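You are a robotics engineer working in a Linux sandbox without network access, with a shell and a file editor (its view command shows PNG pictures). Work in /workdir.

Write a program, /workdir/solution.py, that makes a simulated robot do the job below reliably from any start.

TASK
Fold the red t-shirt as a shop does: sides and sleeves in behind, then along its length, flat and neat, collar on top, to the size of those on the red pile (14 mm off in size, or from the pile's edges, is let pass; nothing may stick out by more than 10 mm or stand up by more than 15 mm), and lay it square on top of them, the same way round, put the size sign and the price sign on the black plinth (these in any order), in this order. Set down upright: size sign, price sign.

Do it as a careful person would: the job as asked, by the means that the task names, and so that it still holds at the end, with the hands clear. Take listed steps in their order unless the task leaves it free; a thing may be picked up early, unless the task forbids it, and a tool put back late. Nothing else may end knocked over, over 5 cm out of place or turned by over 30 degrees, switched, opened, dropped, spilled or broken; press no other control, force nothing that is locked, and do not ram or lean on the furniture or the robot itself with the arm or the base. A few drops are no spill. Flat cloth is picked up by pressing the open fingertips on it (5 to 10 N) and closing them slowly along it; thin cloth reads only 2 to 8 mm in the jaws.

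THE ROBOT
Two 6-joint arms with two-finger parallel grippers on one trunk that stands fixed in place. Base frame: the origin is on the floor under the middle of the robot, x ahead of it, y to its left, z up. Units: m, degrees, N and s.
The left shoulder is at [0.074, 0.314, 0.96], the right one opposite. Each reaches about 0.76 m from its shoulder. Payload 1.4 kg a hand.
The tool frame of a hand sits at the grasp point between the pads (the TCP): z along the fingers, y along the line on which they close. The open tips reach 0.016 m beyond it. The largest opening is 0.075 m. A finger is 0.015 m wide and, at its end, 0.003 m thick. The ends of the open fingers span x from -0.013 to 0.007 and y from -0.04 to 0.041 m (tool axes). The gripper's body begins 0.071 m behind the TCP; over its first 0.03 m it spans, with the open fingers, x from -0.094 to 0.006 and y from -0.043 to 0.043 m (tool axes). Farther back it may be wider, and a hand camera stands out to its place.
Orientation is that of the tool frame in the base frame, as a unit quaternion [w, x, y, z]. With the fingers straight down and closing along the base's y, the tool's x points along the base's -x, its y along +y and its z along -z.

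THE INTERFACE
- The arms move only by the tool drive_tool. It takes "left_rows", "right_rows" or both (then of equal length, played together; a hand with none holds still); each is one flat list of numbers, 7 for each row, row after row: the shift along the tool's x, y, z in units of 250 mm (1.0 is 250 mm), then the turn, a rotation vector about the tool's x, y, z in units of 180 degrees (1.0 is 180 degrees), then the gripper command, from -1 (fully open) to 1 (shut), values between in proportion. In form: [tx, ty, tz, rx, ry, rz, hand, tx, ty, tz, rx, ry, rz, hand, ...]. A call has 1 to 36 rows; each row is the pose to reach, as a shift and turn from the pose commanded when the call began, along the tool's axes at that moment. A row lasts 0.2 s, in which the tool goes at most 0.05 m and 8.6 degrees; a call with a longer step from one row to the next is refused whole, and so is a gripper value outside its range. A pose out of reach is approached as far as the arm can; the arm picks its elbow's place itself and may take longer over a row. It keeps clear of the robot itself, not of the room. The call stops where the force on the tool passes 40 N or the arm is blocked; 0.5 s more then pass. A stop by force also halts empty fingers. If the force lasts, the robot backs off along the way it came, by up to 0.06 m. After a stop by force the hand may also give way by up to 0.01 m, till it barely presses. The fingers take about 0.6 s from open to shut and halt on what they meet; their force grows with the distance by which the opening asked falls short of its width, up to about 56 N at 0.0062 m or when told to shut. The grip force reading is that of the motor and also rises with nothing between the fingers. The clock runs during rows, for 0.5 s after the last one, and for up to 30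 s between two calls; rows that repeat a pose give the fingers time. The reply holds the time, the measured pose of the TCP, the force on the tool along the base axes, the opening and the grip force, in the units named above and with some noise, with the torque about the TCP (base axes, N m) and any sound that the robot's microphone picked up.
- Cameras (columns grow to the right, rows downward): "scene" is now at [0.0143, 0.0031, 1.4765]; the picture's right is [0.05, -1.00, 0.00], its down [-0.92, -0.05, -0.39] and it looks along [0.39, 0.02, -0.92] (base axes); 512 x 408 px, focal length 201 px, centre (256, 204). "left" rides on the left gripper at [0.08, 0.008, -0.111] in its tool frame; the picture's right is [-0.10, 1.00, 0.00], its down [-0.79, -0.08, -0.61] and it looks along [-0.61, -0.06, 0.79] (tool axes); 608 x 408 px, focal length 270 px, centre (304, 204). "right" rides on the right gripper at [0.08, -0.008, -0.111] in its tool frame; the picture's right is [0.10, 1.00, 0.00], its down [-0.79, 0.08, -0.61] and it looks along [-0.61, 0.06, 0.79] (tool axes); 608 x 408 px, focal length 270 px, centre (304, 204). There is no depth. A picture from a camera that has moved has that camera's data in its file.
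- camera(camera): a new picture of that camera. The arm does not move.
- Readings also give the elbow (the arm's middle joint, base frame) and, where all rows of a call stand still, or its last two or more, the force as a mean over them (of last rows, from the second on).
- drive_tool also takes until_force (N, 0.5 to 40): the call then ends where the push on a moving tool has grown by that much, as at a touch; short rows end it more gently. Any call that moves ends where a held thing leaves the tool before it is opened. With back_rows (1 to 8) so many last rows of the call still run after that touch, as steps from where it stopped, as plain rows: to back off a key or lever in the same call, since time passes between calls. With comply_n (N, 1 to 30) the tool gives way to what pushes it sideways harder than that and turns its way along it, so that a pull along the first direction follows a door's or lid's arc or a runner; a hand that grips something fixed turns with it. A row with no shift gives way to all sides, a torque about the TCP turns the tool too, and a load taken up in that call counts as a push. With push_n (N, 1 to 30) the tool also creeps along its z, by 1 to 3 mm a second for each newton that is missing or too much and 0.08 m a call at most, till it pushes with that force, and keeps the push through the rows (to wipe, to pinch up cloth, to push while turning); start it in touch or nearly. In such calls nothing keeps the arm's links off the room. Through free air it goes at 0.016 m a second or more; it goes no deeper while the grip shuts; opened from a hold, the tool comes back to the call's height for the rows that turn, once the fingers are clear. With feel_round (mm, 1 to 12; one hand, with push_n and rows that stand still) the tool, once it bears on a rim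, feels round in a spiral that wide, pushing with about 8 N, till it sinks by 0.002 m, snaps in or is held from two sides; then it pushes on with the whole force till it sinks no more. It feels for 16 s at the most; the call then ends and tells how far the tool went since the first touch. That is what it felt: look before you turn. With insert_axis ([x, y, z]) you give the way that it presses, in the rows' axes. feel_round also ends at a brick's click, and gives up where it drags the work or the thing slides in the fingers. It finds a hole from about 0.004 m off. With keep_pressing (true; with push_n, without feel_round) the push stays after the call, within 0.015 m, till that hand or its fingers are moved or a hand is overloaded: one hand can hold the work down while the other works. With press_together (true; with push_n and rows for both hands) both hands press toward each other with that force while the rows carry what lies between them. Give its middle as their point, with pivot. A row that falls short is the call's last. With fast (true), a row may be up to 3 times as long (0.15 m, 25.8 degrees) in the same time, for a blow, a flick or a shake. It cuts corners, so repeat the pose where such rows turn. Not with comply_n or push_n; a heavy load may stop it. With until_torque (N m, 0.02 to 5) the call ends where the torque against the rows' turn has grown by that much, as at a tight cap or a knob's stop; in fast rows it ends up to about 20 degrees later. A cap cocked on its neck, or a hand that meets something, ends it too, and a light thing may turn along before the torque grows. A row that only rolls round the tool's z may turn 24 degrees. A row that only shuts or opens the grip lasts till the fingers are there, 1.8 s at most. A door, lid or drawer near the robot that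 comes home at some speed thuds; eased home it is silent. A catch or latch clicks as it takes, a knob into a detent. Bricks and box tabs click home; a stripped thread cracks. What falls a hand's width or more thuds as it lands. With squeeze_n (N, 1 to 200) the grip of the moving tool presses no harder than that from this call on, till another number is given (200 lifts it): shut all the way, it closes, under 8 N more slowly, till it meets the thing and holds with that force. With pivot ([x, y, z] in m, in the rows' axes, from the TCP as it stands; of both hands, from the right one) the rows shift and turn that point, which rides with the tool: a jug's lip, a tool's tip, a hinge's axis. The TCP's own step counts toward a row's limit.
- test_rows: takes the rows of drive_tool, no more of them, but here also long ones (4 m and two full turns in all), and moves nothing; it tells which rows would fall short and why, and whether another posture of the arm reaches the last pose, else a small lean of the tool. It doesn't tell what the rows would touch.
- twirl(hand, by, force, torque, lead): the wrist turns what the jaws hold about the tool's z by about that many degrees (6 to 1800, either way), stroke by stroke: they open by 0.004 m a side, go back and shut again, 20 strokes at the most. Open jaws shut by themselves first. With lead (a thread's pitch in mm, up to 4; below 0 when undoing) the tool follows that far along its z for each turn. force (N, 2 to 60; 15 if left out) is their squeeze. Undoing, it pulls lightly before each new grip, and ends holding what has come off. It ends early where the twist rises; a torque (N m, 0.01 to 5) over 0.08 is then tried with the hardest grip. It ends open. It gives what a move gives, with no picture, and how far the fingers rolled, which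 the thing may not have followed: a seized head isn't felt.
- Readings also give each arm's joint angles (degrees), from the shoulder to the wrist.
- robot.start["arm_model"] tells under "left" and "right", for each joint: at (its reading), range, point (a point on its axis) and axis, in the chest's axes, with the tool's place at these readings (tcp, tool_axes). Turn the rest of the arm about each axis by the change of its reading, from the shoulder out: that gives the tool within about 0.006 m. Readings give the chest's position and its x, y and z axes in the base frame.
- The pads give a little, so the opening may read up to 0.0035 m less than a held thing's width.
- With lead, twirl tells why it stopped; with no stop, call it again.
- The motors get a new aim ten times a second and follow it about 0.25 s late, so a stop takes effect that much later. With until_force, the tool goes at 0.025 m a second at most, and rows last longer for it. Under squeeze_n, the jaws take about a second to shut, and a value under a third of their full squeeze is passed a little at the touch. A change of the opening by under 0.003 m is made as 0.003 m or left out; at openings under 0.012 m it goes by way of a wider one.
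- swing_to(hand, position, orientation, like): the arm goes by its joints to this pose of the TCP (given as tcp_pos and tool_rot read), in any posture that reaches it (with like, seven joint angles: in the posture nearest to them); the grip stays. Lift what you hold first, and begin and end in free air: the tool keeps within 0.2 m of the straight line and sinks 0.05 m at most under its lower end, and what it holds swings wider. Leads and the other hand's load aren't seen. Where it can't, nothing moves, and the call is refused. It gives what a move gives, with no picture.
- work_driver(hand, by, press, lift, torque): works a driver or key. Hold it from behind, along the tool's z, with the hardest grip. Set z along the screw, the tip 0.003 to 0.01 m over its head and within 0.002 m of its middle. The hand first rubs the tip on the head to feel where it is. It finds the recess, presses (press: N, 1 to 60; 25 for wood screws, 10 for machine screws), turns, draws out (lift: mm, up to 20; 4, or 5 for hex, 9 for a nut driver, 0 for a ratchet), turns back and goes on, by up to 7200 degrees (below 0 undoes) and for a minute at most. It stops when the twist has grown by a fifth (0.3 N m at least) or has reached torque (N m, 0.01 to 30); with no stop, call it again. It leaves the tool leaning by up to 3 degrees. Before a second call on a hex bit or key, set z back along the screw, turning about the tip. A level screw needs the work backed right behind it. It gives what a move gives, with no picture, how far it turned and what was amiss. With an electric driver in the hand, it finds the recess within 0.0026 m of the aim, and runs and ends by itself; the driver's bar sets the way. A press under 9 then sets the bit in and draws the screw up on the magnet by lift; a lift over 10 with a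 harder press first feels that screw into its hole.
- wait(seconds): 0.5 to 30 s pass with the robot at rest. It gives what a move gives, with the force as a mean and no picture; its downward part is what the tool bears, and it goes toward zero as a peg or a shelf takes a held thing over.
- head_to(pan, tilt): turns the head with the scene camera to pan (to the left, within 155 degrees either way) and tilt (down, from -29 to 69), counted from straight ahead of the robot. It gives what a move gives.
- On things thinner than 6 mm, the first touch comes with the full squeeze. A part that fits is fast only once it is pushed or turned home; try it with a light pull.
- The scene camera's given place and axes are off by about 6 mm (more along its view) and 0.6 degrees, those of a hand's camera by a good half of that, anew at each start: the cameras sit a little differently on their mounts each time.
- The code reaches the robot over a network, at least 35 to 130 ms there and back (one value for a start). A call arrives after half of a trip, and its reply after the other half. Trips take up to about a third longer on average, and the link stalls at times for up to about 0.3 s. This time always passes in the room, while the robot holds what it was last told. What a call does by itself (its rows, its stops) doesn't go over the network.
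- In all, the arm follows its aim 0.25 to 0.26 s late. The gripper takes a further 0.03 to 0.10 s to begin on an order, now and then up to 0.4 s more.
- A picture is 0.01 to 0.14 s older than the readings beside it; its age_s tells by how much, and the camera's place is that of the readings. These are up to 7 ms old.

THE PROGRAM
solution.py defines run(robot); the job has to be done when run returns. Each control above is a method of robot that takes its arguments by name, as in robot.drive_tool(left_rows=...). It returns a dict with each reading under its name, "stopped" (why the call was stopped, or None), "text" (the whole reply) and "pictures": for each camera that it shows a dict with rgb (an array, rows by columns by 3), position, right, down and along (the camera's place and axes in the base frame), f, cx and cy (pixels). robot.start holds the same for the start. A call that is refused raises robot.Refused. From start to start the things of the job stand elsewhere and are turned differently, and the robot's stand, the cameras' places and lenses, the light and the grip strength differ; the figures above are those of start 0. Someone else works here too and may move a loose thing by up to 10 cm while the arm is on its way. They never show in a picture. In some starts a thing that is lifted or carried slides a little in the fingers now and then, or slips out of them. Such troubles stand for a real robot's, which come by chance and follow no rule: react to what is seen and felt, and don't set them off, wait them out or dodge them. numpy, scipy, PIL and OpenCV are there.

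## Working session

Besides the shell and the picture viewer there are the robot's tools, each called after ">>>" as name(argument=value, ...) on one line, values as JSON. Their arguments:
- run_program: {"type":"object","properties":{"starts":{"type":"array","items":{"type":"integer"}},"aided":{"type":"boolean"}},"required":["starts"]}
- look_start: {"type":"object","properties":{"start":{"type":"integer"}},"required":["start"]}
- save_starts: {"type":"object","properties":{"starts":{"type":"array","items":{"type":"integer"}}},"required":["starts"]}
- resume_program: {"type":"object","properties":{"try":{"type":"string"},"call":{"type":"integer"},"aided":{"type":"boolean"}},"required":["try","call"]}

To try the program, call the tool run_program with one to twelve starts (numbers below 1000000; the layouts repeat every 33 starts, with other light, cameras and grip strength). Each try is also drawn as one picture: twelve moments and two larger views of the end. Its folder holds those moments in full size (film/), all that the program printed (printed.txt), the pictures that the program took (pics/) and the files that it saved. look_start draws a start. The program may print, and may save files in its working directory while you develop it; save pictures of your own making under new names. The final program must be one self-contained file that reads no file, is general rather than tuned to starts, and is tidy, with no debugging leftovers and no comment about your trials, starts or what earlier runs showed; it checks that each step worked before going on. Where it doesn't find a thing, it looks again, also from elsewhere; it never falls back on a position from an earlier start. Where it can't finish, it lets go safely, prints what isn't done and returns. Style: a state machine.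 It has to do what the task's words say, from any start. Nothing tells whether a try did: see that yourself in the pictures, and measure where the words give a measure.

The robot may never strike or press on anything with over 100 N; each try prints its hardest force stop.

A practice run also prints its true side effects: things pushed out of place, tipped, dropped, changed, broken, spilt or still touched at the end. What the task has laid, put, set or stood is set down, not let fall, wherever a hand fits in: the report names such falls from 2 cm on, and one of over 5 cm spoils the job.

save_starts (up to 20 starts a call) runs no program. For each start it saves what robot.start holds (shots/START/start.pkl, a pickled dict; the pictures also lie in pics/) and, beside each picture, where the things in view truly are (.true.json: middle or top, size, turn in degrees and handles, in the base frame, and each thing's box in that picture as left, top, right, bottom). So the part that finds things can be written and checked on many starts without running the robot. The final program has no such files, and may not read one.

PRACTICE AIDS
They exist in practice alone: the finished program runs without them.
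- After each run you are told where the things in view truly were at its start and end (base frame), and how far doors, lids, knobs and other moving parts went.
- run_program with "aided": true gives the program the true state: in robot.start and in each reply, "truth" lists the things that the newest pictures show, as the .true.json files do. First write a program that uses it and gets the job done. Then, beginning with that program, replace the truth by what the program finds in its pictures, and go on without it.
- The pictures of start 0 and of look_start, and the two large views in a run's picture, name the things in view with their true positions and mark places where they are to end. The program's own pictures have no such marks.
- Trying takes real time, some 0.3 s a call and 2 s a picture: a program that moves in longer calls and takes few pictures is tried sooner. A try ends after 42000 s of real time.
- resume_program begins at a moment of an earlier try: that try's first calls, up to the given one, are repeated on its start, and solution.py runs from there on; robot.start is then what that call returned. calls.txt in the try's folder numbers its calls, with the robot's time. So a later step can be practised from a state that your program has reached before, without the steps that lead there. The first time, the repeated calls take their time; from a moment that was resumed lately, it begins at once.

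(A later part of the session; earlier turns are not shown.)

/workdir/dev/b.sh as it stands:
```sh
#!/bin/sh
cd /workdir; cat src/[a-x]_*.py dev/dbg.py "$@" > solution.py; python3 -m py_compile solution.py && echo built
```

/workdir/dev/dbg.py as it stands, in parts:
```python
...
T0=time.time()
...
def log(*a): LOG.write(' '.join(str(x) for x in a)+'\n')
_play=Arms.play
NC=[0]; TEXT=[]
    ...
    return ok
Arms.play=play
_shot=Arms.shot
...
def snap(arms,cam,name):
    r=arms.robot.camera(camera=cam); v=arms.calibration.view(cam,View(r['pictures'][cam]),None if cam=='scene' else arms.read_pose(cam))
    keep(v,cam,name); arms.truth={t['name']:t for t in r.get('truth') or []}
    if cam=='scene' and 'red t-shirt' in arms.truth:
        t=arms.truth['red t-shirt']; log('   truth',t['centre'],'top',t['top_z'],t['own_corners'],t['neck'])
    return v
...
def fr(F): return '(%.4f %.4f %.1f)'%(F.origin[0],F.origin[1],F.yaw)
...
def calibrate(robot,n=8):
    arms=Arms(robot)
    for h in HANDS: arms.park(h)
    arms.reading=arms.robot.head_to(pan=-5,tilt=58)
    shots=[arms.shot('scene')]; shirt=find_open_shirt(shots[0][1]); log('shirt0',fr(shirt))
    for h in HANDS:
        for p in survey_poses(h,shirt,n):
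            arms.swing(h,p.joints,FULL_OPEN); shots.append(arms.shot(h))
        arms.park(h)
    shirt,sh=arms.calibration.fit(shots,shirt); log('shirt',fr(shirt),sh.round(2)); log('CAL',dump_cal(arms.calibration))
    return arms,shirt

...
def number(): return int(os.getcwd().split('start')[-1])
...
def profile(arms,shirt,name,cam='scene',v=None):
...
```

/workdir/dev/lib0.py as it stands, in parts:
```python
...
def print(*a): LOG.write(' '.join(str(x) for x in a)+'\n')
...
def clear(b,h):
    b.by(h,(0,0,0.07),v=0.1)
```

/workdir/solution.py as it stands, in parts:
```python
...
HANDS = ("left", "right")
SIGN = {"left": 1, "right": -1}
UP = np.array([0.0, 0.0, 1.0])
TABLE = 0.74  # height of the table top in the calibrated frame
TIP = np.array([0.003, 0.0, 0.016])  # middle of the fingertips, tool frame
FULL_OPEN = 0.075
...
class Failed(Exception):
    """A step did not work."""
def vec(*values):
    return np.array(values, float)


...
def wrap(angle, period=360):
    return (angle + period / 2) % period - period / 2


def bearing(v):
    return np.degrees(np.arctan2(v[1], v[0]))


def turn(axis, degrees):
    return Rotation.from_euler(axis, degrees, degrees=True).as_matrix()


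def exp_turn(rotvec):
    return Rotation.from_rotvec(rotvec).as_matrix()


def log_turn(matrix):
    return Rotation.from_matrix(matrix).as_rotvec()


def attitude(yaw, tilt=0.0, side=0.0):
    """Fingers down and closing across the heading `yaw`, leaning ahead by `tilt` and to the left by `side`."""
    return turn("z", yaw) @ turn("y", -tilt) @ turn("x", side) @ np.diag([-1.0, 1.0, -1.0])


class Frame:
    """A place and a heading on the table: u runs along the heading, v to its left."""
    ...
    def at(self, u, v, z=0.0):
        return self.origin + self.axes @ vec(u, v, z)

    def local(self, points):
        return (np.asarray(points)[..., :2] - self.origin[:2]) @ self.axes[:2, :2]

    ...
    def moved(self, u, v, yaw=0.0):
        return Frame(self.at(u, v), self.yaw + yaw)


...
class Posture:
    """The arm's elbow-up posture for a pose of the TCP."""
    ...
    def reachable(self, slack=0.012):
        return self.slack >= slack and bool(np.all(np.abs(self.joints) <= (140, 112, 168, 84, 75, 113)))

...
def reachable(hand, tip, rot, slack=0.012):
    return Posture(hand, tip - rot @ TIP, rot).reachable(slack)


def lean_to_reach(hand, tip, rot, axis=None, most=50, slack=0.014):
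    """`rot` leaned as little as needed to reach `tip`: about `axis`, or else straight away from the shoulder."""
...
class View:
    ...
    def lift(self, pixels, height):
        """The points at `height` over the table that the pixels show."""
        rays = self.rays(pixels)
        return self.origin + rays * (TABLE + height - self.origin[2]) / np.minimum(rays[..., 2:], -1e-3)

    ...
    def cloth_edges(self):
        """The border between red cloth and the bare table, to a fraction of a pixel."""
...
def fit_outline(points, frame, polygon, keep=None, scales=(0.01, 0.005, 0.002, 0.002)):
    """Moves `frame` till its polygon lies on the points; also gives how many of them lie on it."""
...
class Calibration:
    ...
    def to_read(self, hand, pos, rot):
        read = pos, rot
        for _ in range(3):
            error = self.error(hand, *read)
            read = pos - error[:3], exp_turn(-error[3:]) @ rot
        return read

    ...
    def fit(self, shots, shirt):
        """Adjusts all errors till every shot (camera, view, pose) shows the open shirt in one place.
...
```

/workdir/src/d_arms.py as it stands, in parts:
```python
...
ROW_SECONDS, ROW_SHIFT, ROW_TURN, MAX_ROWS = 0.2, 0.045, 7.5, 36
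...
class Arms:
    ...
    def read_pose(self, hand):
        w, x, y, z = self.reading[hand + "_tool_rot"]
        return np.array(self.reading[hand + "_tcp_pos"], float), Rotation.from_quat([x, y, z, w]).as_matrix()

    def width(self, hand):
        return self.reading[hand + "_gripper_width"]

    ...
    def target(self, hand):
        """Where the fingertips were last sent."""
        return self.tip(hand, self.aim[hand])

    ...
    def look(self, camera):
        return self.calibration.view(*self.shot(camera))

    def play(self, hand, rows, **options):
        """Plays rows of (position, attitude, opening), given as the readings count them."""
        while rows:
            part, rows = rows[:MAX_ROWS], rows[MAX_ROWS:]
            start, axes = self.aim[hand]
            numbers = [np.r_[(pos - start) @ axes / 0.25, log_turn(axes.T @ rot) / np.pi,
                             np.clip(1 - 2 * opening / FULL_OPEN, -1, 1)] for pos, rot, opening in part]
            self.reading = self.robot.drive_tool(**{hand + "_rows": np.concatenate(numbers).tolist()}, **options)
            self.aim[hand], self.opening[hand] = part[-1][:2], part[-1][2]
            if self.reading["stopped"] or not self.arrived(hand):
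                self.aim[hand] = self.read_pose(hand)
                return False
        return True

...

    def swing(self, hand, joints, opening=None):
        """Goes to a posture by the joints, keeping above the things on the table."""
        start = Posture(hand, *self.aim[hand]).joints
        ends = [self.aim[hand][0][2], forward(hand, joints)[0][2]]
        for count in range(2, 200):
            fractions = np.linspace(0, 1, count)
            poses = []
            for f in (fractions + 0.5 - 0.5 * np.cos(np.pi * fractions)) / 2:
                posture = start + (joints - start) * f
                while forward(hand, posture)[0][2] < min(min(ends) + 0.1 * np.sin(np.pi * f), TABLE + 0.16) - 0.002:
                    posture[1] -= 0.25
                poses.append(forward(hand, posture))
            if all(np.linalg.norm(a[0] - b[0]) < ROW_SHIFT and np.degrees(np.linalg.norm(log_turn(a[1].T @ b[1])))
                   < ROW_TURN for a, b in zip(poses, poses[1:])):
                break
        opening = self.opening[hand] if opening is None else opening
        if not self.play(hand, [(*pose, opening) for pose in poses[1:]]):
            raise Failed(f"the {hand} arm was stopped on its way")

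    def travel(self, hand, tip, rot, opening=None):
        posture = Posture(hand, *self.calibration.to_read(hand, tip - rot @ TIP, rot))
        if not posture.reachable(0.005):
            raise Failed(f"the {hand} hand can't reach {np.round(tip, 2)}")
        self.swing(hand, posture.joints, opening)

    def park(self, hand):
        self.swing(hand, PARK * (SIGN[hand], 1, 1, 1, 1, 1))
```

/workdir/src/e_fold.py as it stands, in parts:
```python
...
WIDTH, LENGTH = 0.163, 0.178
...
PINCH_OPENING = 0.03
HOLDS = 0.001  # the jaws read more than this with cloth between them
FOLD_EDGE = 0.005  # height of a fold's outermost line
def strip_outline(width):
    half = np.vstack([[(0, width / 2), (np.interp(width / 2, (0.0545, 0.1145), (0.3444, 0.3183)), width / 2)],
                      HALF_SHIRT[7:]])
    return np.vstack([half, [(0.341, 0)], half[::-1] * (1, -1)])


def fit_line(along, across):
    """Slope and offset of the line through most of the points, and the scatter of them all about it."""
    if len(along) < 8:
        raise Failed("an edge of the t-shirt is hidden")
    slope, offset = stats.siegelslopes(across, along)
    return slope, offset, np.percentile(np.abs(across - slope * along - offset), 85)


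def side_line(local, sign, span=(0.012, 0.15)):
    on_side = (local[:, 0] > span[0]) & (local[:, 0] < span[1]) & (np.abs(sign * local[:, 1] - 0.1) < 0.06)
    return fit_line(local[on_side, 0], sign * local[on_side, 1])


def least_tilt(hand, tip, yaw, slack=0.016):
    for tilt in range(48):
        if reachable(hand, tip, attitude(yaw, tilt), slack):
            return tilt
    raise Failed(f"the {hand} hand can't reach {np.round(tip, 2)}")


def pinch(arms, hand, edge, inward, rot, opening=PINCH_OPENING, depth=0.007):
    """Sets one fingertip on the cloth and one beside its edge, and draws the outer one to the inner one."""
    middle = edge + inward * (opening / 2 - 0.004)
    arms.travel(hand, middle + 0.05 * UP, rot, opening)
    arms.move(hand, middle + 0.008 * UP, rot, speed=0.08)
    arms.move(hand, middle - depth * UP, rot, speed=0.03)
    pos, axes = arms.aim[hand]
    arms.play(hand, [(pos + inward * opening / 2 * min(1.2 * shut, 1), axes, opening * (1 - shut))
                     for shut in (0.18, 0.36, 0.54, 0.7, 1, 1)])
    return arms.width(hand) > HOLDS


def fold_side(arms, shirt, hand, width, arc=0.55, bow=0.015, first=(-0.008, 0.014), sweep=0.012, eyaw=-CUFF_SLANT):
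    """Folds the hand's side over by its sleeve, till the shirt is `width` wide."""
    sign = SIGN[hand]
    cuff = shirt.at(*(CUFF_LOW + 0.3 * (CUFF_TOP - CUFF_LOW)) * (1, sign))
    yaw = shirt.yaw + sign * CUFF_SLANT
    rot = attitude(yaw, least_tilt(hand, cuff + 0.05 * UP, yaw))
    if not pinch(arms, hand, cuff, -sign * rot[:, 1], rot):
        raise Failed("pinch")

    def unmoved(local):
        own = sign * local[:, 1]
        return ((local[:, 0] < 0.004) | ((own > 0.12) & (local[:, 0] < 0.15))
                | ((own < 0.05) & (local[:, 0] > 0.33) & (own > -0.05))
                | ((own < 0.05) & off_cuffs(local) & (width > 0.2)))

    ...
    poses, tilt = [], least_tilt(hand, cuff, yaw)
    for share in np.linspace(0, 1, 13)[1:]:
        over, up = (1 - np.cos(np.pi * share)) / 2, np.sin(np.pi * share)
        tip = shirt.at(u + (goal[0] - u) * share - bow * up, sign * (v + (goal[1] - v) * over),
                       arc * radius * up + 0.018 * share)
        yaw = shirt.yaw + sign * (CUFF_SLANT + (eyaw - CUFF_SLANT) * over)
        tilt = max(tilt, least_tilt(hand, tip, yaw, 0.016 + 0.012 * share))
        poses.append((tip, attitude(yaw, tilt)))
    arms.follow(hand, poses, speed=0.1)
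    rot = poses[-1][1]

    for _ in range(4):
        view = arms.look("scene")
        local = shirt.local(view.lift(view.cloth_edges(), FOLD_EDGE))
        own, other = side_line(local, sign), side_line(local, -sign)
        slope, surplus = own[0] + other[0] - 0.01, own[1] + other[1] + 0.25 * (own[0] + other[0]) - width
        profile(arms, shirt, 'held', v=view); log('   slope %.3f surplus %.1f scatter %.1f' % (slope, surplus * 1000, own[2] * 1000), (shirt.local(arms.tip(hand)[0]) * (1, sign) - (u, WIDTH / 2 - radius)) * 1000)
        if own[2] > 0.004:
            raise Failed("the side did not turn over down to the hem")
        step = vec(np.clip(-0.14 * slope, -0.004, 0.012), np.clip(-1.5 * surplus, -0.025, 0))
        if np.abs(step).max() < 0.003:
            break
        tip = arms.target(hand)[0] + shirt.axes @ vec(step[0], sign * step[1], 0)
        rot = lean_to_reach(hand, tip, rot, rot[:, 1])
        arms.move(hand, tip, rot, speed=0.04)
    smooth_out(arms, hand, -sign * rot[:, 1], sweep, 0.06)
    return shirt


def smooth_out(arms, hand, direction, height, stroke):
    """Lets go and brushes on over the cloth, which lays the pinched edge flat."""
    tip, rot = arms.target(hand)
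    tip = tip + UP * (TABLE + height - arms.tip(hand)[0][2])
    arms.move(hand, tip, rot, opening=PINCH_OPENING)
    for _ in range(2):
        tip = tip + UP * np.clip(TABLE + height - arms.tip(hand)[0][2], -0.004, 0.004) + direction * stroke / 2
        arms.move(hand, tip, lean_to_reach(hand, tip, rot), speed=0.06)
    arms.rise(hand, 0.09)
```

```bash
cd /workdir; python3 - <<'E'
s=open('src/d_arms.py').read()
a=s.index('    def play(self'); b=s.index('    def swing(self')
new='''    def play(self, rows, **options):
        """Plays each hand's rows of (position, attitude, opening), given as the readings count them."""
        for first in range(0, len(next(iter(rows.values()))), MAX_ROWS):
            arguments = {}
            for hand, own in rows.items():
                part, (start, axes) = own[first:first + MAX_ROWS], self.aim[hand]
                arguments[hand + "_rows"] = np.concatenate(
                    [np.r_[(pos - start) @ axes / 0.25, log_turn(axes.T @ rot) / np.pi,
                           np.clip(1 - 2 * opening / FULL_OPEN, -1, 1)] for pos, rot, opening in part]).tolist()
                self.aim[hand], self.opening[hand] = part[-1][:2], part[-1][2]
            self.reading = self.robot.drive_tool(**arguments, **options)
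            if self.reading["stopped"] or not all(self.arrived(hand) for hand in rows):
                self.aim.update({hand: self.read_pose(hand) for hand in rows})
                return False
        return True

    def arrived(self, hand):
        """Whether the hand is near its aim, after some time to catch up."""
        for _ in range(3):
            (pos, rot), (aim, axes) = self.read_pose(hand), self.aim[hand]
            if np.linalg.norm(pos - aim) < 0.02 and np.linalg.norm(log_turn(rot.T @ axes)) < 0.12:
                return True
            self.reading = self.robot.wait(seconds=0.5)
        return False

    def follow(self, paths, opening=None, speed=0.15, **options):
        """Takes each hand's fingertips straight through poses of (tip, attitude); the opening changes on the way."""
        stations = {hand: [self.aim[hand]] + [self.calibration.to_read(hand, tip - rot @ TIP, rot) for tip, rot in path]
                    for hand, path in paths.items()}
        legs = {hand: [(pos, rot, to - pos, log_turn(rot.T @ to_rot)) for (pos, rot), (to, to_rot) in zip(own, own[1:])]
                for hand, own in stations.items()}
        counts = np.ceil(np.max([[max(np.linalg.norm(shift) / min(speed * ROW_SECONDS, ROW_SHIFT),
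                                      np.degrees(np.linalg.norm(twist)) / ROW_TURN, 1) for _, _, shift, twist in own]
                                 for own in legs.values()], axis=0))
        rows = {}
        for hand, own in legs.items():
            poses = [(pos + shift * f, rot @ exp_turn(twist * f))
                     for (pos, rot, shift, twist), count in zip(own, counts) for f in np.arange(1, count + 1) / count]
            first = self.opening[hand]
            openings = np.linspace(first, first if opening is None else opening, len(poses) + 1)[1:]
            rows[hand] = [(*pose, width) for pose, width in zip(poses, openings)]
        return self.play(rows, **options)

    def move(self, hand, tip, rot=None, **options):
        return self.follow({hand: [(tip, self.target(hand)[1] if rot is None else rot)]}, **options)

    def shift(self, steps, **options):
        """Moves each hand by its step, leaning it where the arm is too short."""
        paths = {}
        for hand, step in steps.items():
            tip, rot = self.target(hand)
            tips = [tip + step * f for f in np.linspace(0, 1, int(np.linalg.norm(step) / 0.03) + 2)[1:]]
            paths[hand] = [(t, lean_to_reach(hand, t, rot)) for t in tips]
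        longest = max(map(len, paths.values()))
        return self.follow({hand: path + path[-1:] * (longest - len(path)) for hand, path in paths.items()}, **options)

    def trim(self, hand, tip, within=0.0015, **options):
        """Takes out what the soft joints fall short of `tip`."""
        for _ in range(3):
            miss = tip - self.tip(hand)[0]
            if np.linalg.norm(miss) < within:
                break
            self.move(hand, self.target(hand)[0] + np.clip(miss, -0.006, 0.006), **options)

    def grip(self, hands, opening, rows=1, **options):
        return self.play({hand: [(*self.aim[hand], opening)] * rows for hand in hands}, **options)

    def height(self, hand):
        return self.tip(hand)[0][2] - TABLE

    def rise(self, hands, height, **options):
        """Lifts the fingertips to `height` over the table."""
        return self.shift({hand: UP * max(height - self.height(hand), 0) for hand in hands}, **options)

'''
s=s[:a]+new+s[b:]
s=s.replace("self.play(hand, [(*pose, opening) for pose in poses[1:]])","self.play({hand: [(*pose, opening) for pose in poses[1:]]})")
open('src/d_arms.py','w').write(s)

s=open('src/e_fold.py').read()
a=s.index('def pinch('); b=s.index('def fold_side(')
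s=s[:a]+'''def pinch(arms, grips, opening=PINCH_OPENING, depth=0.007):
    """Sets one fingertip on the cloth and one beside its edge, and draws the outer one to the inner one.

    Each hand's grip is a point on the edge, the direction into the cloth and the hand's attitude.
    """
    middles = {hand: edge + inward * (opening / 2 - 0.004) for hand, (edge, inward, _) in grips.items()}
    for hand, (_, _, rot) in grips.items():
        arms.travel(hand, middles[hand] + 0.05 * UP, rot, opening)
    for height, speed in ((0.008, 0.08), (-depth, 0.03)):
        arms.follow({hand: [(middles[hand] + height * UP, rot)] for hand, (_, _, rot) in grips.items()}, speed=speed)
    arms.play({hand: [(arms.aim[hand][0] + inward * opening / 2 * min(1.2 * shut, 1), arms.aim[hand][1],
                       opening * (1 - shut)) for shut in (0.18, 0.36, 0.54, 0.7, 1, 1)]
               for hand, (_, inward, _) in grips.items()})
    return all(arms.width(hand) > HOLDS for hand in grips)


'''+s[b:]
s=s.replace("pinch(arms, hand, cuff, -sign * rot[:, 1], rot)","pinch(arms, {hand: (cuff, -sign * rot[:, 1], rot)})")
s=s.replace("arms.follow(hand, poses, speed=0.1)","arms.follow({hand: poses}, speed=0.1)")
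s=s.replace("smooth_out(arms, hand, -sign * rot[:, 1], sweep, 0.06)","smooth_out(arms, (hand,), -sign * rot[:, 1], sweep, 0.06)")
s=s.replace("first=(-0.008, 0.014)","first=(-0.012, 0.02)")
a=s.index('def smooth_out(')
s=s[:a]+'''def smooth_out(arms, hands, direction, height, stroke):
    """Lets go and brushes on over the cloth, which lays the pinched edge flat."""
    arms.shift({hand: UP * (height - arms.height(hand)) for hand in hands}, opening=PINCH_OPENING)
    for _ in range(2):
        arms.shift({hand: UP * np.clip(height - arms.height(hand), -0.004, 0.004) + direction * stroke / 2
                    for hand in hands}, speed=0.06)
    arms.rise(hands, 0.09)
'''
open('src/e_fold.py','w').write(s)

s=open('dev/dbg.py').read()
a=s.index('def play(self'); b=s.index('Arms.play=play')
s=s[:a]+'''def play(self,rows,**o):
    TEXT.clear(); ok=_play(self,rows,**o); l=self.reading
    extra=[x[:250] for x in '\\n'.join(TEXT).split('\\n') if x and not x.startswith(('left_','right_','chest','head','t:','left joints','right joints'))]
    for hand,rr in rows.items():
        want=rr[-1][0]; tip,R=self.tip(hand)
        log(f"  #{NC[0]} t={l['t']} {hand[0]} n={len(rr)} tip={((tip-UP*TABLE)*1000).round(1)} d={((self.read_pose(hand)[0]-want)*1000).round(0)} z={R[:,2].round(2)} F={l[hand+'_force']} w={l[hand+'_gripper_width']*1000:.1f} gf={l[hand+'_finger_force']} wall={time.time()-T0:.0f}",o or '',extra or '','' if ok else 'NOTOK')
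    return ok
'''+s[b:]
s=s.replace("    shirt,sh=arms.calibration.fit(shots,shirt);","    arms.shots=shots\n    shirt,sh=arms.calibration.fit(shots,shirt);")
s+='''
def truth_frames(arms,shirt):
    """pile frame (origin: middle of fold edge) in the calibrated frame, from truth; call while shirt is open"""
    r=arms.robot.camera(camera='scene'); T=r['truth']
    t=[t for t in T if t['name']=='red t-shirt'][0]; c=np.array(t['own_corners']); h=(c[0]+c[1])/2
    yaw=bearing(np.array(t['neck'])-h); true=Frame(h,yaw)
    p=max([t for t in T if t['name']=='folded red t-shirt'],key=lambda t:t['centre'][2])
    l=true.local(np.array(p['centre'])); pile=Frame(shirt.at(*l),wrap(p['yaw']+90)+shirt.yaw-yaw)
    log('true shirt',fr(true),'pile true',p['centre'],wrap(p['yaw']+90),'cal',fr(pile)); return pile
'''
open('dev/dbg.py','w').write(s)
E
cat > dev/e8.py <<'E'

def find_strip(arms,guess,keep=None):
    v=arms.look('scene'); pts=v.lift(v.cloth_edges(),FOLD_EDGE)
    f,n=fit_outline(pts,guess,strip_outline(WIDTH),keep); log('strip',fr(f),n,len(pts)); return f,v

def overview(arms,F,name,u=0.17,hand='left',z=0.16):
    s=SIGN[hand]; tip=F.at(u-0.02,0.03*s,z); rot=attitude(F.yaw-25*s,least_tilt(hand,tip,F.yaw-25*s)+2)
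    arms.travel(hand,tip,rot,FULL_OPEN); snap(arms,hand,name)

def fold_length(arms,strip,arc=0.6,pull=0.22,zpull=0.02,vg=0.055,tilt=35,zend=0.03,sweep=0.02,speed=0.12,spread=0.0,short=0.03):
    log('LEN',{k:v for k,v in locals().items() if isinstance(v,(float,int,str,tuple))})
    ahead=strip.axes[:,0]
    rots={h:attitude(strip.yaw-90*SIGN[h],tilt) for h in HANDS}
    if not pinch(arms,{h:(strip.at(0,vg*SIGN[h]),ahead,rots[h]) for h in HANDS}): raise Failed('hem pinch')
    snap(arms,'right','hem')
    g={h:strip.local(arms.tip(h)[0]) for h in HANDS}; log(' g',g); u0=np.mean([g[h][0] for h in HANDS])
    back=max(strip.at(u0,0)[0]-pull,0)
    arms.follow({h:[(strip.at(u0-min(back,0.02),g[h][1],0.012),rots[h]),(strip.at(u0-back,g[h][1],zpull),rots[h])] for h in HANDS},speed=0.08)
    strip=strip.moved(-back,0)
    snap(arms,'scene','pulled')
    uf=0.178; R=uf-u0; goal=uf+R-short; paths={h:[] for h in HANDS}
    for sh in np.linspace(0,1,17)[1:]:
        over,up=(1-np.cos(np.pi*sh))/2,np.sin(np.pi*sh)
        for h in HANDS:
            tip=strip.at(u0+(goal-u0)*over,g[h][1]+SIGN[h]*spread*min(1,3*sh),arc*R*up+zpull*(1-sh)+zend*sh)
            paths[h].append((tip,lean_to_reach(h,tip,rots[h],slack=0.016)))
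    arms.follow(paths,speed=speed); snap(arms,'left','end')
    for _ in range(3):
        v=arms.look('scene'); l=strip.local(v.lift(v.cloth_edges(),0.008))
        m=(np.abs(l[:,1])<0.06)&(np.abs(l[:,0]-0.16)<0.06)
        sl,off,sc=fit_line(l[m,1],l[m,0]); log('   fold at %.1f slope %.3f scatter %.1f'%(off*1000,sl,sc*1000))
        step=np.clip(1.7*(0.172-off),0,0.04)
        if step<0.003: break
        arms.shift({h:ahead*step for h in HANDS},speed=0.05)
    smooth_out(arms,HANDS,ahead,sweep,0.05)
    for h in HANDS: arms.park(h)
    profile(arms,strip,'folded')
    return strip

def find_package(arms,strip):
    v=arms.look('scene'); l=strip.local(v.lift(v.cloth_edges(),0.008))
    m=(np.abs(l[:,1])<0.06)&(np.abs(l[:,0]-0.16)<0.06); sl,off,sc=fit_line(l[m,1],l[m,0])
    L=side_line(l,1,(0.2,0.3)); Rr=side_line(l,-1,(0.2,0.3)); mid=(L[1]+L[0]*0.22-Rr[1]-Rr[0]*0.22)/2
    log('package fold %.1f slope %.3f mid %.1f'%(off*1000,sl,mid*1000))
    return strip.moved(off,mid,-np.degrees(sl))

def transfer(arms,pk,pile,lean=0,opening=0.05,lean2=0,hang=0.19,zrel=0.055,speed=0.1,out=0.004):
    log('TR',{k:v for k,v in locals().items() if isinstance(v,(float,int,str,tuple))})
    h='right'; ahead=pk.axes[:,0]
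    def att(yaw,flip,lean): return turn('z',yaw)@turn('y',-lean)@attitude(-90 if flip else 90)
    rot=att(pk.yaw,0,lean); y=-rot[:,1]  # toward the inner/upper finger
    low=pk.at(-out,0); mid=low+y*opening/2
    arms.travel(h,mid+0.05*UP-0.01*ahead,rot,opening)
    arms.move(h,mid+0.008*UP-0.01*ahead*(lean>0),rot,speed=0.08); arms.move(h,mid-0.006*UP-0.01*ahead*(lean>0),rot,speed=0.03)
    snap(arms,h,'set')
    reach=opening*np.cos(np.radians(lean))
    poses=[(low+ahead*reach*min(1.2*s,1)+y*opening/2*(1-s)-0.006*UP,opening*(1-s)) for s in (0.12,0.24,0.36,0.48,0.6,0.72,0.85,1,1)]
    arms.play({h:[(*arms.calibration.to_read(h,t-rot@TIP,rot),w) for t,w in poses]})
    snap(arms,h,'grip'); snap(arms,'left','grip')
    tip=arms.target(h)[0]; g=pk.local(tip)[0]
    path=[(pk.at(g+0.05*(1-np.cos(a)),0,hang*np.sin(a)),att(pk.yaw,0,lean*(1-np.sin(a)))) for a in np.linspace(0,np.pi/2,7)[1:]]
    arms.follow({h:[(t,lean_to_reach(h,t,r)) for t,r in path]},speed=speed)
    snap(arms,'left','hang'); snap(arms,'scene','hang')
    near=pile.moved(-LENGTH/2,0)
    a=arms.target(h)[0]; b=near.at(0.11,0,0.04+hang); path=[]
    a2=a+UP*0.04
    path=[(a2,lean_to_reach(h,a2,att(pk.yaw,0,0)))]
    for s in np.linspace(0,1,13)[1:]:
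        t=a2+(b-a2)*s; r=attitude(pk.yaw+90+(pile.yaw-90-pk.yaw-90)*s)
        path.append((t,lean_to_reach(h,t,r)))
    arms.follow({h:path},speed=0.12)
    tip=vec(0.42,0.0,TABLE+0.12); arms.travel('left',tip,attitude(-70,40))
    snap(arms,'left','over'); snap(arms,'scene','over')
    path=[]
    for s in np.linspace(0,1,9)[1:]:
        t=near.at(0.11+(0.02-0.11)*s**1.3,0,0.04+hang+(zrel-0.04-hang)*np.sin(s*np.pi/2))
        path.append((t,lean_to_reach(h,t,att(pile.yaw,1,lean2*s))))
    arms.follow({h:path[:4]},speed=0.08); snap(arms,'left','lay')
    arms.follow({h:path[4:]},speed=0.08); snap(arms,'left','laid'); snap(arms,'scene','laid')
    arms.grip([h],0.04,2); snap(arms,'left','open')
    arms.shift({h:-0.03*pile.axes[:,0]+0.02*UP},speed=0.05); arms.rise([h],0.14)
    snap(arms,'left','free')
    overview(arms,pile,'onpile',0.0,h,0.19); arms.park(h); arms.park('left'); snap(arms,'scene','final')

VAR=[dict(),dict(arc=0.4),dict(arc=0.85),dict(vg=0.065),dict(vg=0.045,tilt=38),dict(tilt=28,vg=0.06),
     dict(spread=0.005),dict(sweep=0.014),dict(zend=0.02,sweep=0.016),dict(speed=0.22),dict(vg=0.07,tilt=25),dict(arc=0.6,short=0.02)]
TR=[dict(),dict(lean=30,lean2=30),dict(lean=45,lean2=45,opening=0.06),dict(opening=0.04),dict(lean=30,lean2=0,opening=0.06),dict(opening=0.065,lean2=30)]
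def run(robot):
    k=number()//33
    arms,shirt=calibrate(robot)
    try:
        pile=truth_frames(arms,shirt)
        if k<3: overview(arms,pile,'pile',0.0,'right',0.19); arms.park('right')
        for hand,w,sw in (('left',WIDTH/2+0.1346,0.013),('right',WIDTH,0.016)):
            shirt=fold_side(arms,shirt,hand,w,sweep=sw); arms.park(hand); profile(arms,shirt,hand+'done')
        strip,v=find_strip(arms,shirt)
        strip=fold_length(arms,strip,**VAR[k%12])
        pk=find_package(arms,strip)
        overview(arms,strip,'folded',0.26)
        tip=vec(0.40,0.21,TABLE+0.12); arms.travel('left',tip,attitude(-90,35)); snap(arms,'left','side')
        transfer(arms,pk,pile,**TR[k%6])
    except Exception as e:
        import traceback; log(traceback.format_exc())
E
dev/b.sh dev/e8.py
cat > dev/fake.py <<'E'
"""dry run of solution.py against a kinematic stand-in (checks reach and row limits only)"""
E
```

```text
built
```

```bash
cd /workdir; cat > /tmp/t.py <<'E'
import os; os.chdir('/tmp')
exec(open('/workdir/solution.py').read())
def att(yaw,flip,lean): return turn('z',yaw)@turn('y',-lean)@attitude(-90 if flip else 90)
def show(h,t,r):
    p=Posture(h,t-r@TIP,r); print(h,t,r[:,2].round(2),'y',r[:,1].round(2),p.joints.round(0),round(p.slack,3),p.reachable())
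for lean in (0,30,45):
    show('right',vec(0.39,0.03,0.76),att(-3,0,lean))
    show('right',vec(0.45,-0.29,0.80),att(-9,1,lean))
    show('right',vec(0.53,-0.37,0.80),att(-32,1,lean))
show('right',vec(0.44,0.03,0.97),att(-3,0,0)); show('right',vec(0.54,-0.3,0.97),att(-9,1,0))
for x,z in ((0.22,0.76),(0.33,0.74),(0.37,0.88),(0.52,0.77)):
  for h in HANDS: show(h,vec(x,0.037+0.055*SIGN[h],z),attitude(-90*SIGN[h],35))
E
python3 /tmp/t.py
```

```text
right [0.39 0.03 0.76] [ 0.  0. -1.] y [-1.    0.05  0.  ] [ 49.  64.  53.  63.   0. -38.] 0.03 True
right [ 0.45 -0.29  0.8 ] [ 0.  0. -1.] y [ 0.99 -0.16  0.  ] [ -5.  33. 100.  47.   0.  94.] 0.139 True
right [ 0.53 -0.37  0.8 ] [ 0.  0. -1.] y [ 0.85 -0.53  0.  ] [-14.  49.  73.  58.   0. 108.] 0.067 True
right [0.39 0.03 0.76] [ 0.5  -0.03 -0.87] y [-0.86  0.05 -0.5 ] [ 58.  50.  88.  27. -26. -33.] 0.104 True
right [ 0.45 -0.29  0.8 ] [ 0.49 -0.08 -0.87] y [ 0.86 -0.14  0.5 ] [ -4.  16. 137.  -3.  -2.  94.] 0.272 True
right [ 0.53 -0.37  0.8 ] [ 0.42 -0.26 -0.87] y [ 0.73 -0.46  0.5 ] [-10.  29. 116.   7. -11. 110.] 0.192 True
right [0.39 0.03 0.76] [ 0.71 -0.04 -0.71] y [-0.71  0.04 -0.71] [ 62.  50.  97.  10. -40. -33.] 0.131 True
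right [ 0.45 -0.29  0.8 ] [ 0.7  -0.11 -0.71] y [ 0.7  -0.11  0.71] [ -4.  18. 152. -35.  -4.  94.] 0.331 True
right [ 0.53 -0.37  0.8 ] [ 0.6  -0.37 -0.71] y [ 0.6  -0.37  0.71] [ -7.  29. 131. -22. -17. 108.] 0.247 True
right [0.44 0.03 0.97] [ 0.  0. -1.] y [-1.    0.05  0.  ] [ 45.  63.  14. 103.   0. -42.] -0.065 False
right [ 0.54 -0.3   0.97] [ 0.  0. -1.] y [ 0.99 -0.16  0.  ] [ -6.  60.  14. 107.   0.  93.] -0.011 False
left [0.22  0.092 0.76 ] [ 0.   -0.57 -0.82] y [1. 0. 0.] [-42.   8. 156.  -9. -25.  43.] 0.348 True
right [ 0.22  -0.018  0.76 ] [ 0.    0.57 -0.82] y [-1.  0.  0.] [ 53.  17. 144. -10.  20. -31.] 0.3 True
left [0.33  0.092 0.74 ] [ 0.   -0.57 -0.82] y [1. 0. 0.] [-28.  27. 132.   2. -31.  57.] 0.253 True
right [ 0.33  -0.018  0.74 ] [ 0.    0.57 -0.82] y [-1.  0.  0.] [ 39.  32. 124.   0.  27. -46.] 0.219 True
left [0.37  0.092 0.88 ] [ 0.   -0.57 -0.82] y [1. 0. 0.] [-25.  14. 110.  39. -31.  61.] 0.173 True
right [ 0.37  -0.018  0.88 ] [ 0.    0.57 -0.82] y [-1.  0.  0.] [ 35.  20. 102.  35.  28. -50.] 0.147 True
left [0.52  0.092 0.77 ] [ 0.   -0.57 -0.82] y [1. 0. 0.] [-17.  54.  72.  42. -33.  69.] 0.066 True
right [ 0.52  -0.018  0.77 ] [ 0.    0.57 -0.82] y [-1.  0.  0.] [ 25.  59.  62.  42.  31. -60.] 0.046 True
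```

```bash
cd /workdir; python3 - <<'E'
s=open('dev/e8.py').read()
s=s.replace("""    arms.follow({h:[(t,lean_to_reach(h,t,r)) for t,r in path]},speed=speed)""","""    arms.follow({h:[(t,lean_to_reach(h,t,r,r[:,0],60)) for t,r in path]},speed=speed)""")
s=s.replace("""    a2=a+UP*0.04
    path=[(a2,lean_to_reach(h,a2,att(pk.yaw,0,0)))]
    for s in np.linspace(0,1,13)[1:]:
        t=a2+(b-a2)*s; r=attitude(pk.yaw+90+(pile.yaw-90-pk.yaw-90)*s)
        path.append((t,lean_to_reach(h,t,r)))
""","""    a2=vec(0.38,-0.12,TABLE+0.04+hang); a3=vec(0.42,-0.25,a2[2]); r=att(pk.yaw,0,0)
    for s in (0.25,0.5,0.75,1):
        t=a+(a2-a)*s; path.append((t,lean_to_reach(h,t,r,r[:,0],60)))
    for s in np.linspace(0,1,9)[1:]:
        t=a2+(a3-a2)*s; r=attitude(pk.yaw+90+(pile.yaw-90-pk.yaw-90)*s)
        path.append((t,lean_to_reach(h,t,r)))
    for s in (0.33,0.66,1):
        t=a3+(b-a3)*s; path.append((t,lean_to_reach(h,t,r,r[:,0])))
""")
s=s.replace("path.append((t,lean_to_reach(h,t,att(pile.yaw,1,lean2*s))))","r=att(pile.yaw,1,lean2*s); path.append((t,lean_to_reach(h,t,r,r[:,0])))")
open('dev/e8.py','w').write(s)
E
dev/b.sh dev/e8.py; python3 -c "print([31+33*k for k in range(12)])"
```

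```text
built
[31, 64, 97, 130, 163, 196, 229, 262, 295, 328, 361, 394]
```

>>> run_program(starts=[31,64,97,130,163,196,229,262,295,328,361,394], aided=true)

```text
start 31: the program ran to its end; ended at 67 s after 40 calls; force stops 0; side effects: none; picture: runs/012_start31/film.png
truly, at the start (base frame, m): red t-shirt middle [0.51, 0.028, 0.742], its own corners (two of the hem, then the upper outer ends) [[0.32, -0.097, 0.742], [0.335, 0.172, 0.745], [0.609, 0.232, 0.743], [0.586, -0.186, 0.743]], the middle of its top edge [0.67, 0.019, 0.742], 100% lying open; size sign middle [0.4, 0.465, 0.761], turned -28.0 degrees; black plinth top [0.365, -0.34, 0.755], turned -90.0 degrees; price sign middle [0.527, 0.283, 0.761], turned 75.0 degrees; folded red t-shirt middle [0.522, -0.304, 0.77], turned -96.0 degrees; folded red t-shirt middle [0.518, -0.306, 0.75], turned -99.0 degrees
truly, at the end (base frame, m): red t-shirt middle [0.51, 0.028, 0.742], its own corners (two of the hem, then the upper outer ends) [[0.32, -0.097, 0.742], [0.335, 0.172, 0.745], [0.609, 0.232, 0.743], [0.586, -0.186, 0.743]], the middle of its top edge [0.67, 0.019, 0.742], 100% lying open; size sign middle [0.4, 0.465, 0.761], turned -28.0 degrees; black plinth top [0.365, -0.34, 0.755], turned -90.0 degrees; price sign middle [0.527, 0.283, 0.761], turned 75.0 degrees

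start 64: the program ran to its end; ended at 63 s after 40 calls; force stops 0; side effects: none; picture: runs/012_start64/film.png
truly, at the start (base frame, m): red t-shirt middle [0.51, 0.028, 0.742], its own corners (two of the hem, then the upper outer ends) [[0.32, -0.097, 0.742], [0.335, 0.172, 0.745], [0.609, 0.232, 0.743], [0.586, -0.186, 0.743]], the middle of its top edge [0.67, 0.019, 0.742], 100% lying open; size sign middle [0.4, 0.465, 0.761], turned -28.0 degrees; black plinth top [0.365, -0.34, 0.755], turned -90.0 degrees; price sign middle [0.527, 0.283, 0.761], turned 75.0 degrees; folded red t-shirt middle [0.522, -0.304, 0.77], turned -96.0 degrees; folded red t-shirt middle [0.518, -0.306, 0.75], turned -99.0 degrees
truly, at the end (base frame, m): red t-shirt middle [0.51, 0.028, 0.742], its own corners (two of the hem, then the upper outer ends) [[0.32, -0.097, 0.742], [0.335, 0.172, 0.745], [0.609, 0.232, 0.743], [0.586, -0.186, 0.743]], the middle of its top edge [0.67, 0.019, 0.742], 100% lying open; size sign middle [0.4, 0.465, 0.761], turned -28.0 degrees; black plinth top [0.365, -0.34, 0.755], turned -90.0 degrees; price sign middle [0.527, 0.283, 0.761], turned 75.0 degrees

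start 97: the program ran to its end; ended at 65 s after 40 calls; force stops 0; side effects: none; picture: runs/012_start97/film.png
truly, at the start (base frame, m): red t-shirt middle [0.51, 0.028, 0.742], its own corners (two of the hem, then the upper outer ends) [[0.32, -0.097, 0.742], [0.335, 0.172, 0.745], [0.609, 0.232, 0.743], [0.586, -0.186, 0.743]], the middle of its top edge [0.67, 0.019, 0.742], 100% lying open; size sign middle [0.4, 0.465, 0.761], turned -28.0 degrees; black plinth top [0.365, -0.34, 0.755], turned -90.0 degrees; price sign middle [0.527, 0.283, 0.761], turned 75.0 degrees; folded red t-shirt middle [0.522, -0.304, 0.77], turned -96.0 degrees; folded red t-shirt middle [0.518, -0.306, 0.75], turned -99.0 degrees
truly, at the end (base frame, m): red t-shirt middle [0.51, 0.028, 0.742], its own corners (two of the hem, then the upper outer ends) [[0.32, -0.097, 0.742], [0.335, 0.172, 0.745], [0.609, 0.232, 0.743], [0.586, -0.186, 0.743]], the middle of its top edge [0.67, 0.019, 0.742], 100% lying open; size sign middle [0.4, 0.465, 0.761], turned -28.0 degrees; black plinth top [0.365, -0.34, 0.755], turned -90.0 degrees; price sign middle [0.527, 0.283, 0.761], turned 75.0 degrees

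start 130: the program ran to its end; ended at 67 s after 40 calls; force stops 0; side effects: none; picture: runs/012_start130/film.png
truly, at the start (base frame, m): red t-shirt middle [0.51, 0.028, 0.742], its own corners (two of the hem, then the upper outer ends) [[0.32, -0.097, 0.742], [0.335, 0.172, 0.745], [0.609, 0.232, 0.743], [0.586, -0.186, 0.743]], the middle of its top edge [0.67, 0.019, 0.742], 100% lying open; size sign middle [0.4, 0.465, 0.761], turned -28.0 degrees; black plinth top [0.365, -0.34, 0.755], turned -90.0 degrees; price sign middle [0.527, 0.283, 0.761], turned 75.0 degrees; folded red t-shirt middle [0.522, -0.304, 0.77], turned -96.0 degrees; folded red t-shirt middle [0.518, -0.306, 0.75], turned -99.0 degrees
truly, at the end (base frame, m): red t-shirt middle [0.51, 0.028, 0.742], its own corners (two of the hem, then the upper outer ends) [[0.32, -0.097, 0.742], [0.335, 0.172, 0.745], [0.609, 0.232, 0.743], [0.586, -0.186, 0.743]], the middle of its top edge [0.67, 0.019, 0.742], 100% lying open; size sign middle [0.4, 0.465, 0.761], turned -28.0 degrees; black plinth top [0.365, -0.34, 0.755], turned -90.0 degrees; price sign middle [0.527, 0.283, 0.761], turned 75.0 degrees

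start 163: the program ran to its end; ended at 67 s after 40 calls; force stops 0; side effects: none; picture: runs/012_start163/film.png
truly, at the start (base frame, m): red t-shirt middle [0.51, 0.028, 0.742], its own corners (two of the hem, then the upper outer ends) [[0.32, -0.097, 0.742], [0.335, 0.172, 0.745], [0.609, 0.232, 0.743], [0.586, -0.186, 0.743]], the middle of its top edge [0.67, 0.019, 0.742], 100% lying open; size sign middle [0.4, 0.465, 0.761], turned -28.0 degrees; black plinth top [0.365, -0.34, 0.755], turned -90.0 degrees; price sign middle [0.527, 0.283, 0.761], turned 75.0 degrees; folded red t-shirt middle [0.522, -0.304, 0.77], turned -96.0 degrees; folded red t-shirt middle [0.518, -0.306, 0.75], turned -99.0 degrees
truly, at the end (base frame, m): red t-shirt middle [0.51, 0.028, 0.742], its own corners (two of the hem, then the upper outer ends) [[0.32, -0.097, 0.742], [0.335, 0.172, 0.745], [0.609, 0.232, 0.743], [0.586, -0.186, 0.743]], the middle of its top edge [0.67, 0.019, 0.742], 100% lying open; size sign middle [0.4, 0.465, 0.761], turned -28.0 degrees; black plinth top [0.365, -0.34, 0.755], turned -90.0 degrees; price sign middle [0.527, 0.283, 0.761], turned 75.0 degrees

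start 196: the program ran to its end; ended at 68 s after 40 calls; force stops 0; side effects: none; picture: runs/012_start196/film.png
truly, at the start (base frame, m): red t-shirt middle [0.51, 0.028, 0.742], its own corners (two of the hem, then the upper outer ends) [[0.32, -0.097, 0.742], [0.335, 0.172, 0.745], [0.609, 0.232, 0.743], [0.586, -0.186, 0.743]], the middle of its top edge [0.67, 0.019, 0.742], 100% lying open; size sign middle [0.4, 0.465, 0.761], turned -28.0 degrees; black plinth top [0.365, -0.34, 0.755], turned -90.0 degrees; price sign middle [0.527, 0.283, 0.761], turned 75.0 degrees; folded red t-shirt middle [0.522, -0.304, 0.77], turned -96.0 degrees; folded red t-shirt middle [0.518, -0.306, 0.75], turned -99.0 degrees
truly, at the end (base frame, m): red t-shirt middle [0.51, 0.028, 0.742], its own corners (two of the hem, then the upper outer ends) [[0.32, -0.097, 0.742], [0.335, 0.172, 0.745], [0.609, 0.232, 0.743], [0.586, -0.186, 0.743]], the middle of its top edge [0.67, 0.019, 0.742], 100% lying open; size sign middle [0.4, 0.465, 0.761], turned -28.0 degrees; black plinth top [0.365, -0.34, 0.755], turned -90.0 degrees; price sign middle [0.527, 0.283, 0.761], turned 75.0 degrees

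start 229: the program ran to its end; ended at 66 s after 40 calls; force stops 0; side effects: none; picture: runs/012_start229/film.png
truly, at the start (base frame, m): red t-shirt middle [0.51, 0.028, 0.742], its own corners (two of the hem, then the upper outer ends) [[0.32, -0.097, 0.742], [0.335, 0.172, 0.745], [0.609, 0.232, 0.743], [0.586, -0.186, 0.743]], the middle of its top edge [0.67, 0.019, 0.742], 100% lying open; size sign middle [0.4, 0.465, 0.761], turned -28.0 degrees; black plinth top [0.365, -0.34, 0.755], turned -90.0 degrees; price sign middle [0.527, 0.283, 0.761], turned 75.0 degrees; folded red t-shirt middle [0.522, -0.304, 0.77], turned -96.0 degrees; folded red t-shirt middle [0.518, -0.306, 0.75], turned -99.0 degrees
truly, at the end (base frame, m): red t-shirt middle [0.51, 0.028, 0.742], its own corners (two of the hem, then the upper outer ends) [[0.32, -0.097, 0.742], [0.335, 0.172, 0.745], [0.609, 0.232, 0.743], [0.586, -0.186, 0.743]], the middle of its top edge [0.67, 0.019, 0.742], 100% lying open; size sign middle [0.4, 0.465, 0.761], turned -28.0 degrees; black plinth top [0.365, -0.34, 0.755], turned -90.0 degrees; price sign middle [0.527, 0.283, 0.761], turned 75.0 degrees

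start 262: the program ran to its end; ended at 71 s after 40 calls; force stops 0; side effects: none; picture: runs/012_start262/film.png
truly, at the start (base frame, m): red t-shirt middle [0.51, 0.028, 0.742], its own corners (two of the hem, then the upper outer ends) [[0.32, -0.097, 0.742], [0.335, 0.172, 0.745], [0.609, 0.232, 0.743], [0.586, -0.186, 0.743]], the middle of its top edge [0.67, 0.019, 0.742], 100% lying open; size sign middle [0.4, 0.465, 0.761], turned -28.0 degrees; black plinth top [0.365, -0.34, 0.755], turned -90.0 degrees; price sign middle [0.527, 0.283, 0.761], turned 75.0 degrees; folded red t-shirt middle [0.522, -0.304, 0.77], turned -96.0 degrees; folded red t-shirt middle [0.518, -0.306, 0.75], turned -99.0 degrees
truly, at the end (base frame, m): red t-shirt middle [0.51, 0.028, 0.742], its own corners (two of the hem, then the upper outer ends) [[0.32, -0.097, 0.742], [0.335, 0.172, 0.745], [0.609, 0.232, 0.743], [0.586, -0.186, 0.743]], the middle of its top edge [0.67, 0.019, 0.742], 100% lying open; size sign middle [0.4, 0.465, 0.761], turned -28.0 degrees; black plinth top [0.365, -0.34, 0.755], turned -90.0 degrees; price sign middle [0.527, 0.283, 0.761], turned 75.0 degrees

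start 295: the program ran to its end; ended at 64 s after 40 calls; force stops 0; side effects: none; picture: runs/012_start295/film.png
truly, at the start (base frame, m): red t-shirt middle [0.51, 0.028, 0.742], its own corners (two of the hem, then the upper outer ends) [[0.32, -0.097, 0.742], [0.335, 0.172, 0.745], [0.609, 0.232, 0.743], [0.586, -0.186, 0.743]], the middle of its top edge [0.67, 0.019, 0.742], 100% lying open; size sign middle [0.4, 0.466, 0.761], turned -28.0 degrees; black plinth top [0.365, -0.34, 0.755], turned -90.0 degrees; price sign middle [0.527, 0.283, 0.761], turned 75.0 degrees; folded red t-shirt middle [0.522, -0.304, 0.77], turned -96.0 degrees; folded red t-shirt middle [0.518, -0.306, 0.75], turned -99.0 degrees
truly, at the end (base frame, m): red t-shirt middle [0.51, 0.028, 0.742], its own corners (two of the hem, then the upper outer ends) [[0.32, -0.097, 0.742], [0.335, 0.172, 0.745], [0.609, 0.232, 0.743], [0.586, -0.186, 0.743]], the middle of its top edge [0.67, 0.019, 0.742], 100% lying open; size sign middle [0.4, 0.466, 0.761], turned -28.0 degrees; black plinth top [0.365, -0.34, 0.755], turned -90.0 degrees; price sign middle [0.527, 0.283, 0.761], turned 75.0 degrees

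start 328: the program ran to its end; ended at 66 s after 40 calls; force stops 0; side effects: none; picture: runs/012_start328/film.png
truly, at the start (base frame, m): red t-shirt middle [0.51, 0.028, 0.742], its own corners (two of the hem, then the upper outer ends) [[0.32, -0.097, 0.742], [0.335, 0.172, 0.745], [0.609, 0.232, 0.743], [0.586, -0.186, 0.743]], the middle of its top edge [0.67, 0.019, 0.742], 100% lying open; size sign middle [0.4, 0.465, 0.761], turned -28.0 degrees; black plinth top [0.365, -0.34, 0.755], turned -90.0 degrees; price sign middle [0.527, 0.283, 0.761], turned 75.0 degrees; folded red t-shirt middle [0.522, -0.304, 0.77], turned -96.0 degrees; folded red t-shirt middle [0.518, -0.306, 0.75], turned -99.0 degrees
truly, at the end (base frame, m): red t-shirt middle [0.51, 0.028, 0.742], its own corners (two of the hem, then the upper outer ends) [[0.32, -0.097, 0.742], [0.335, 0.172, 0.745], [0.609, 0.232, 0.743], [0.586, -0.186, 0.743]], the middle of its top edge [0.67, 0.019, 0.742], 100% lying open; size sign middle [0.4, 0.465, 0.761], turned -28.0 degrees; black plinth top [0.365, -0.34, 0.755], turned -90.0 degrees; price sign middle [0.527, 0.283, 0.761], turned 75.0 degrees

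start 361: the program ran to its end; ended at 68 s after 40 calls; force stops 0; side effects: none; picture: runs/012_start361/film.png
truly, at the start (base frame, m): red t-shirt middle [0.51, 0.028, 0.742], its own corners (two of the hem, then the upper outer ends) [[0.32, -0.097, 0.742], [0.335, 0.172, 0.745], [0.609, 0.232, 0.743], [0.586, -0.186, 0.743]], the middle of its top edge [0.67, 0.019, 0.742], 100% lying open; size sign middle [0.4, 0.465, 0.761], turned -28.0 degrees; black plinth top [0.365, -0.34, 0.755], turned -90.0 degrees; price sign middle [0.527, 0.283, 0.761], turned 75.0 degrees; folded red t-shirt middle [0.522, -0.304, 0.77], turned -96.0 degrees; folded red t-shirt middle [0.518, -0.306, 0.75], turned -99.0 degrees
truly, at the end (base frame, m): red t-shirt middle [0.51, 0.028, 0.742], its own corners (two of the hem, then the upper outer ends) [[0.32, -0.097, 0.742], [0.335, 0.172, 0.745], [0.609, 0.232, 0.743], [0.586, -0.186, 0.743]], the middle of its top edge [0.67, 0.019, 0.742], 100% lying open; size sign middle [0.4, 0.465, 0.761], turned -28.0 degrees; black plinth top [0.365, -0.34, 0.755], turned -90.0 degrees; price sign middle [0.527, 0.283, 0.761], turned 75.0 degrees

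start 394: the program ran to its end; ended at 66 s after 40 calls; force stops 0; side effects: none; picture: runs/012_start394/film.png
truly, at the start (base frame, m): red t-shirt middle [0.51, 0.028, 0.742], its own corners (two of the hem, then the upper outer ends) [[0.32, -0.097, 0.742], [0.335, 0.172, 0.745], [0.609, 0.232, 0.743], [0.586, -0.186, 0.743]], the middle of its top edge [0.67, 0.019, 0.742], 100% lying open; size sign middle [0.4, 0.465, 0.761], turned -28.0 degrees; black plinth top [0.365, -0.34, 0.755], turned -90.0 degrees; price sign middle [0.527, 0.283, 0.761], turned 75.0 degrees; folded red t-shirt middle [0.522, -0.304, 0.77], turned -96.0 degrees; folded red t-shirt middle [0.518, -0.306, 0.75], turned -99.0 degrees
truly, at the end (base frame, m): red t-shirt middle [0.51, 0.028, 0.742], its own corners (two of the hem, then the upper outer ends) [[0.32, -0.097, 0.742], [0.335, 0.172, 0.745], [0.609, 0.232, 0.743], [0.586, -0.186, 0.743]], the middle of its top edge [0.67, 0.019, 0.742], 100% lying open; size sign middle [0.4, 0.465, 0.761], turned -28.0 degrees; black plinth top [0.365, -0.34, 0.755], turned -90.0 degrees; price sign middle [0.527, 0.283, 0.761], turned 75.0 degrees
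```

```bash
cd /workdir; tail -8 runs/012_start31/log.txt | cut -c1-200
```

```text
CAL {'arm': {'left': [-0.00979, -0.01999, 0.00164, -0.07404, 0.00968, -0.03868, 0.01533, 0.00291, 0.00815, 0.00517, -0.00332, 0.00121, 0.00163], 'right': [-0.02039, -0.01751, 0.01186, -0.03474, 0.0245
Traceback (most recent call last):
  File "solution.py", line 843, in run
    pile=truth_frames(arms,shirt)
  File "solution.py", line 746, in truth_frames
    p=max([t for t in T if t['name']=='folded red t-shirt'],key=lambda t:t['centre'][2])
ValueError: max() iterable argument is empty
```

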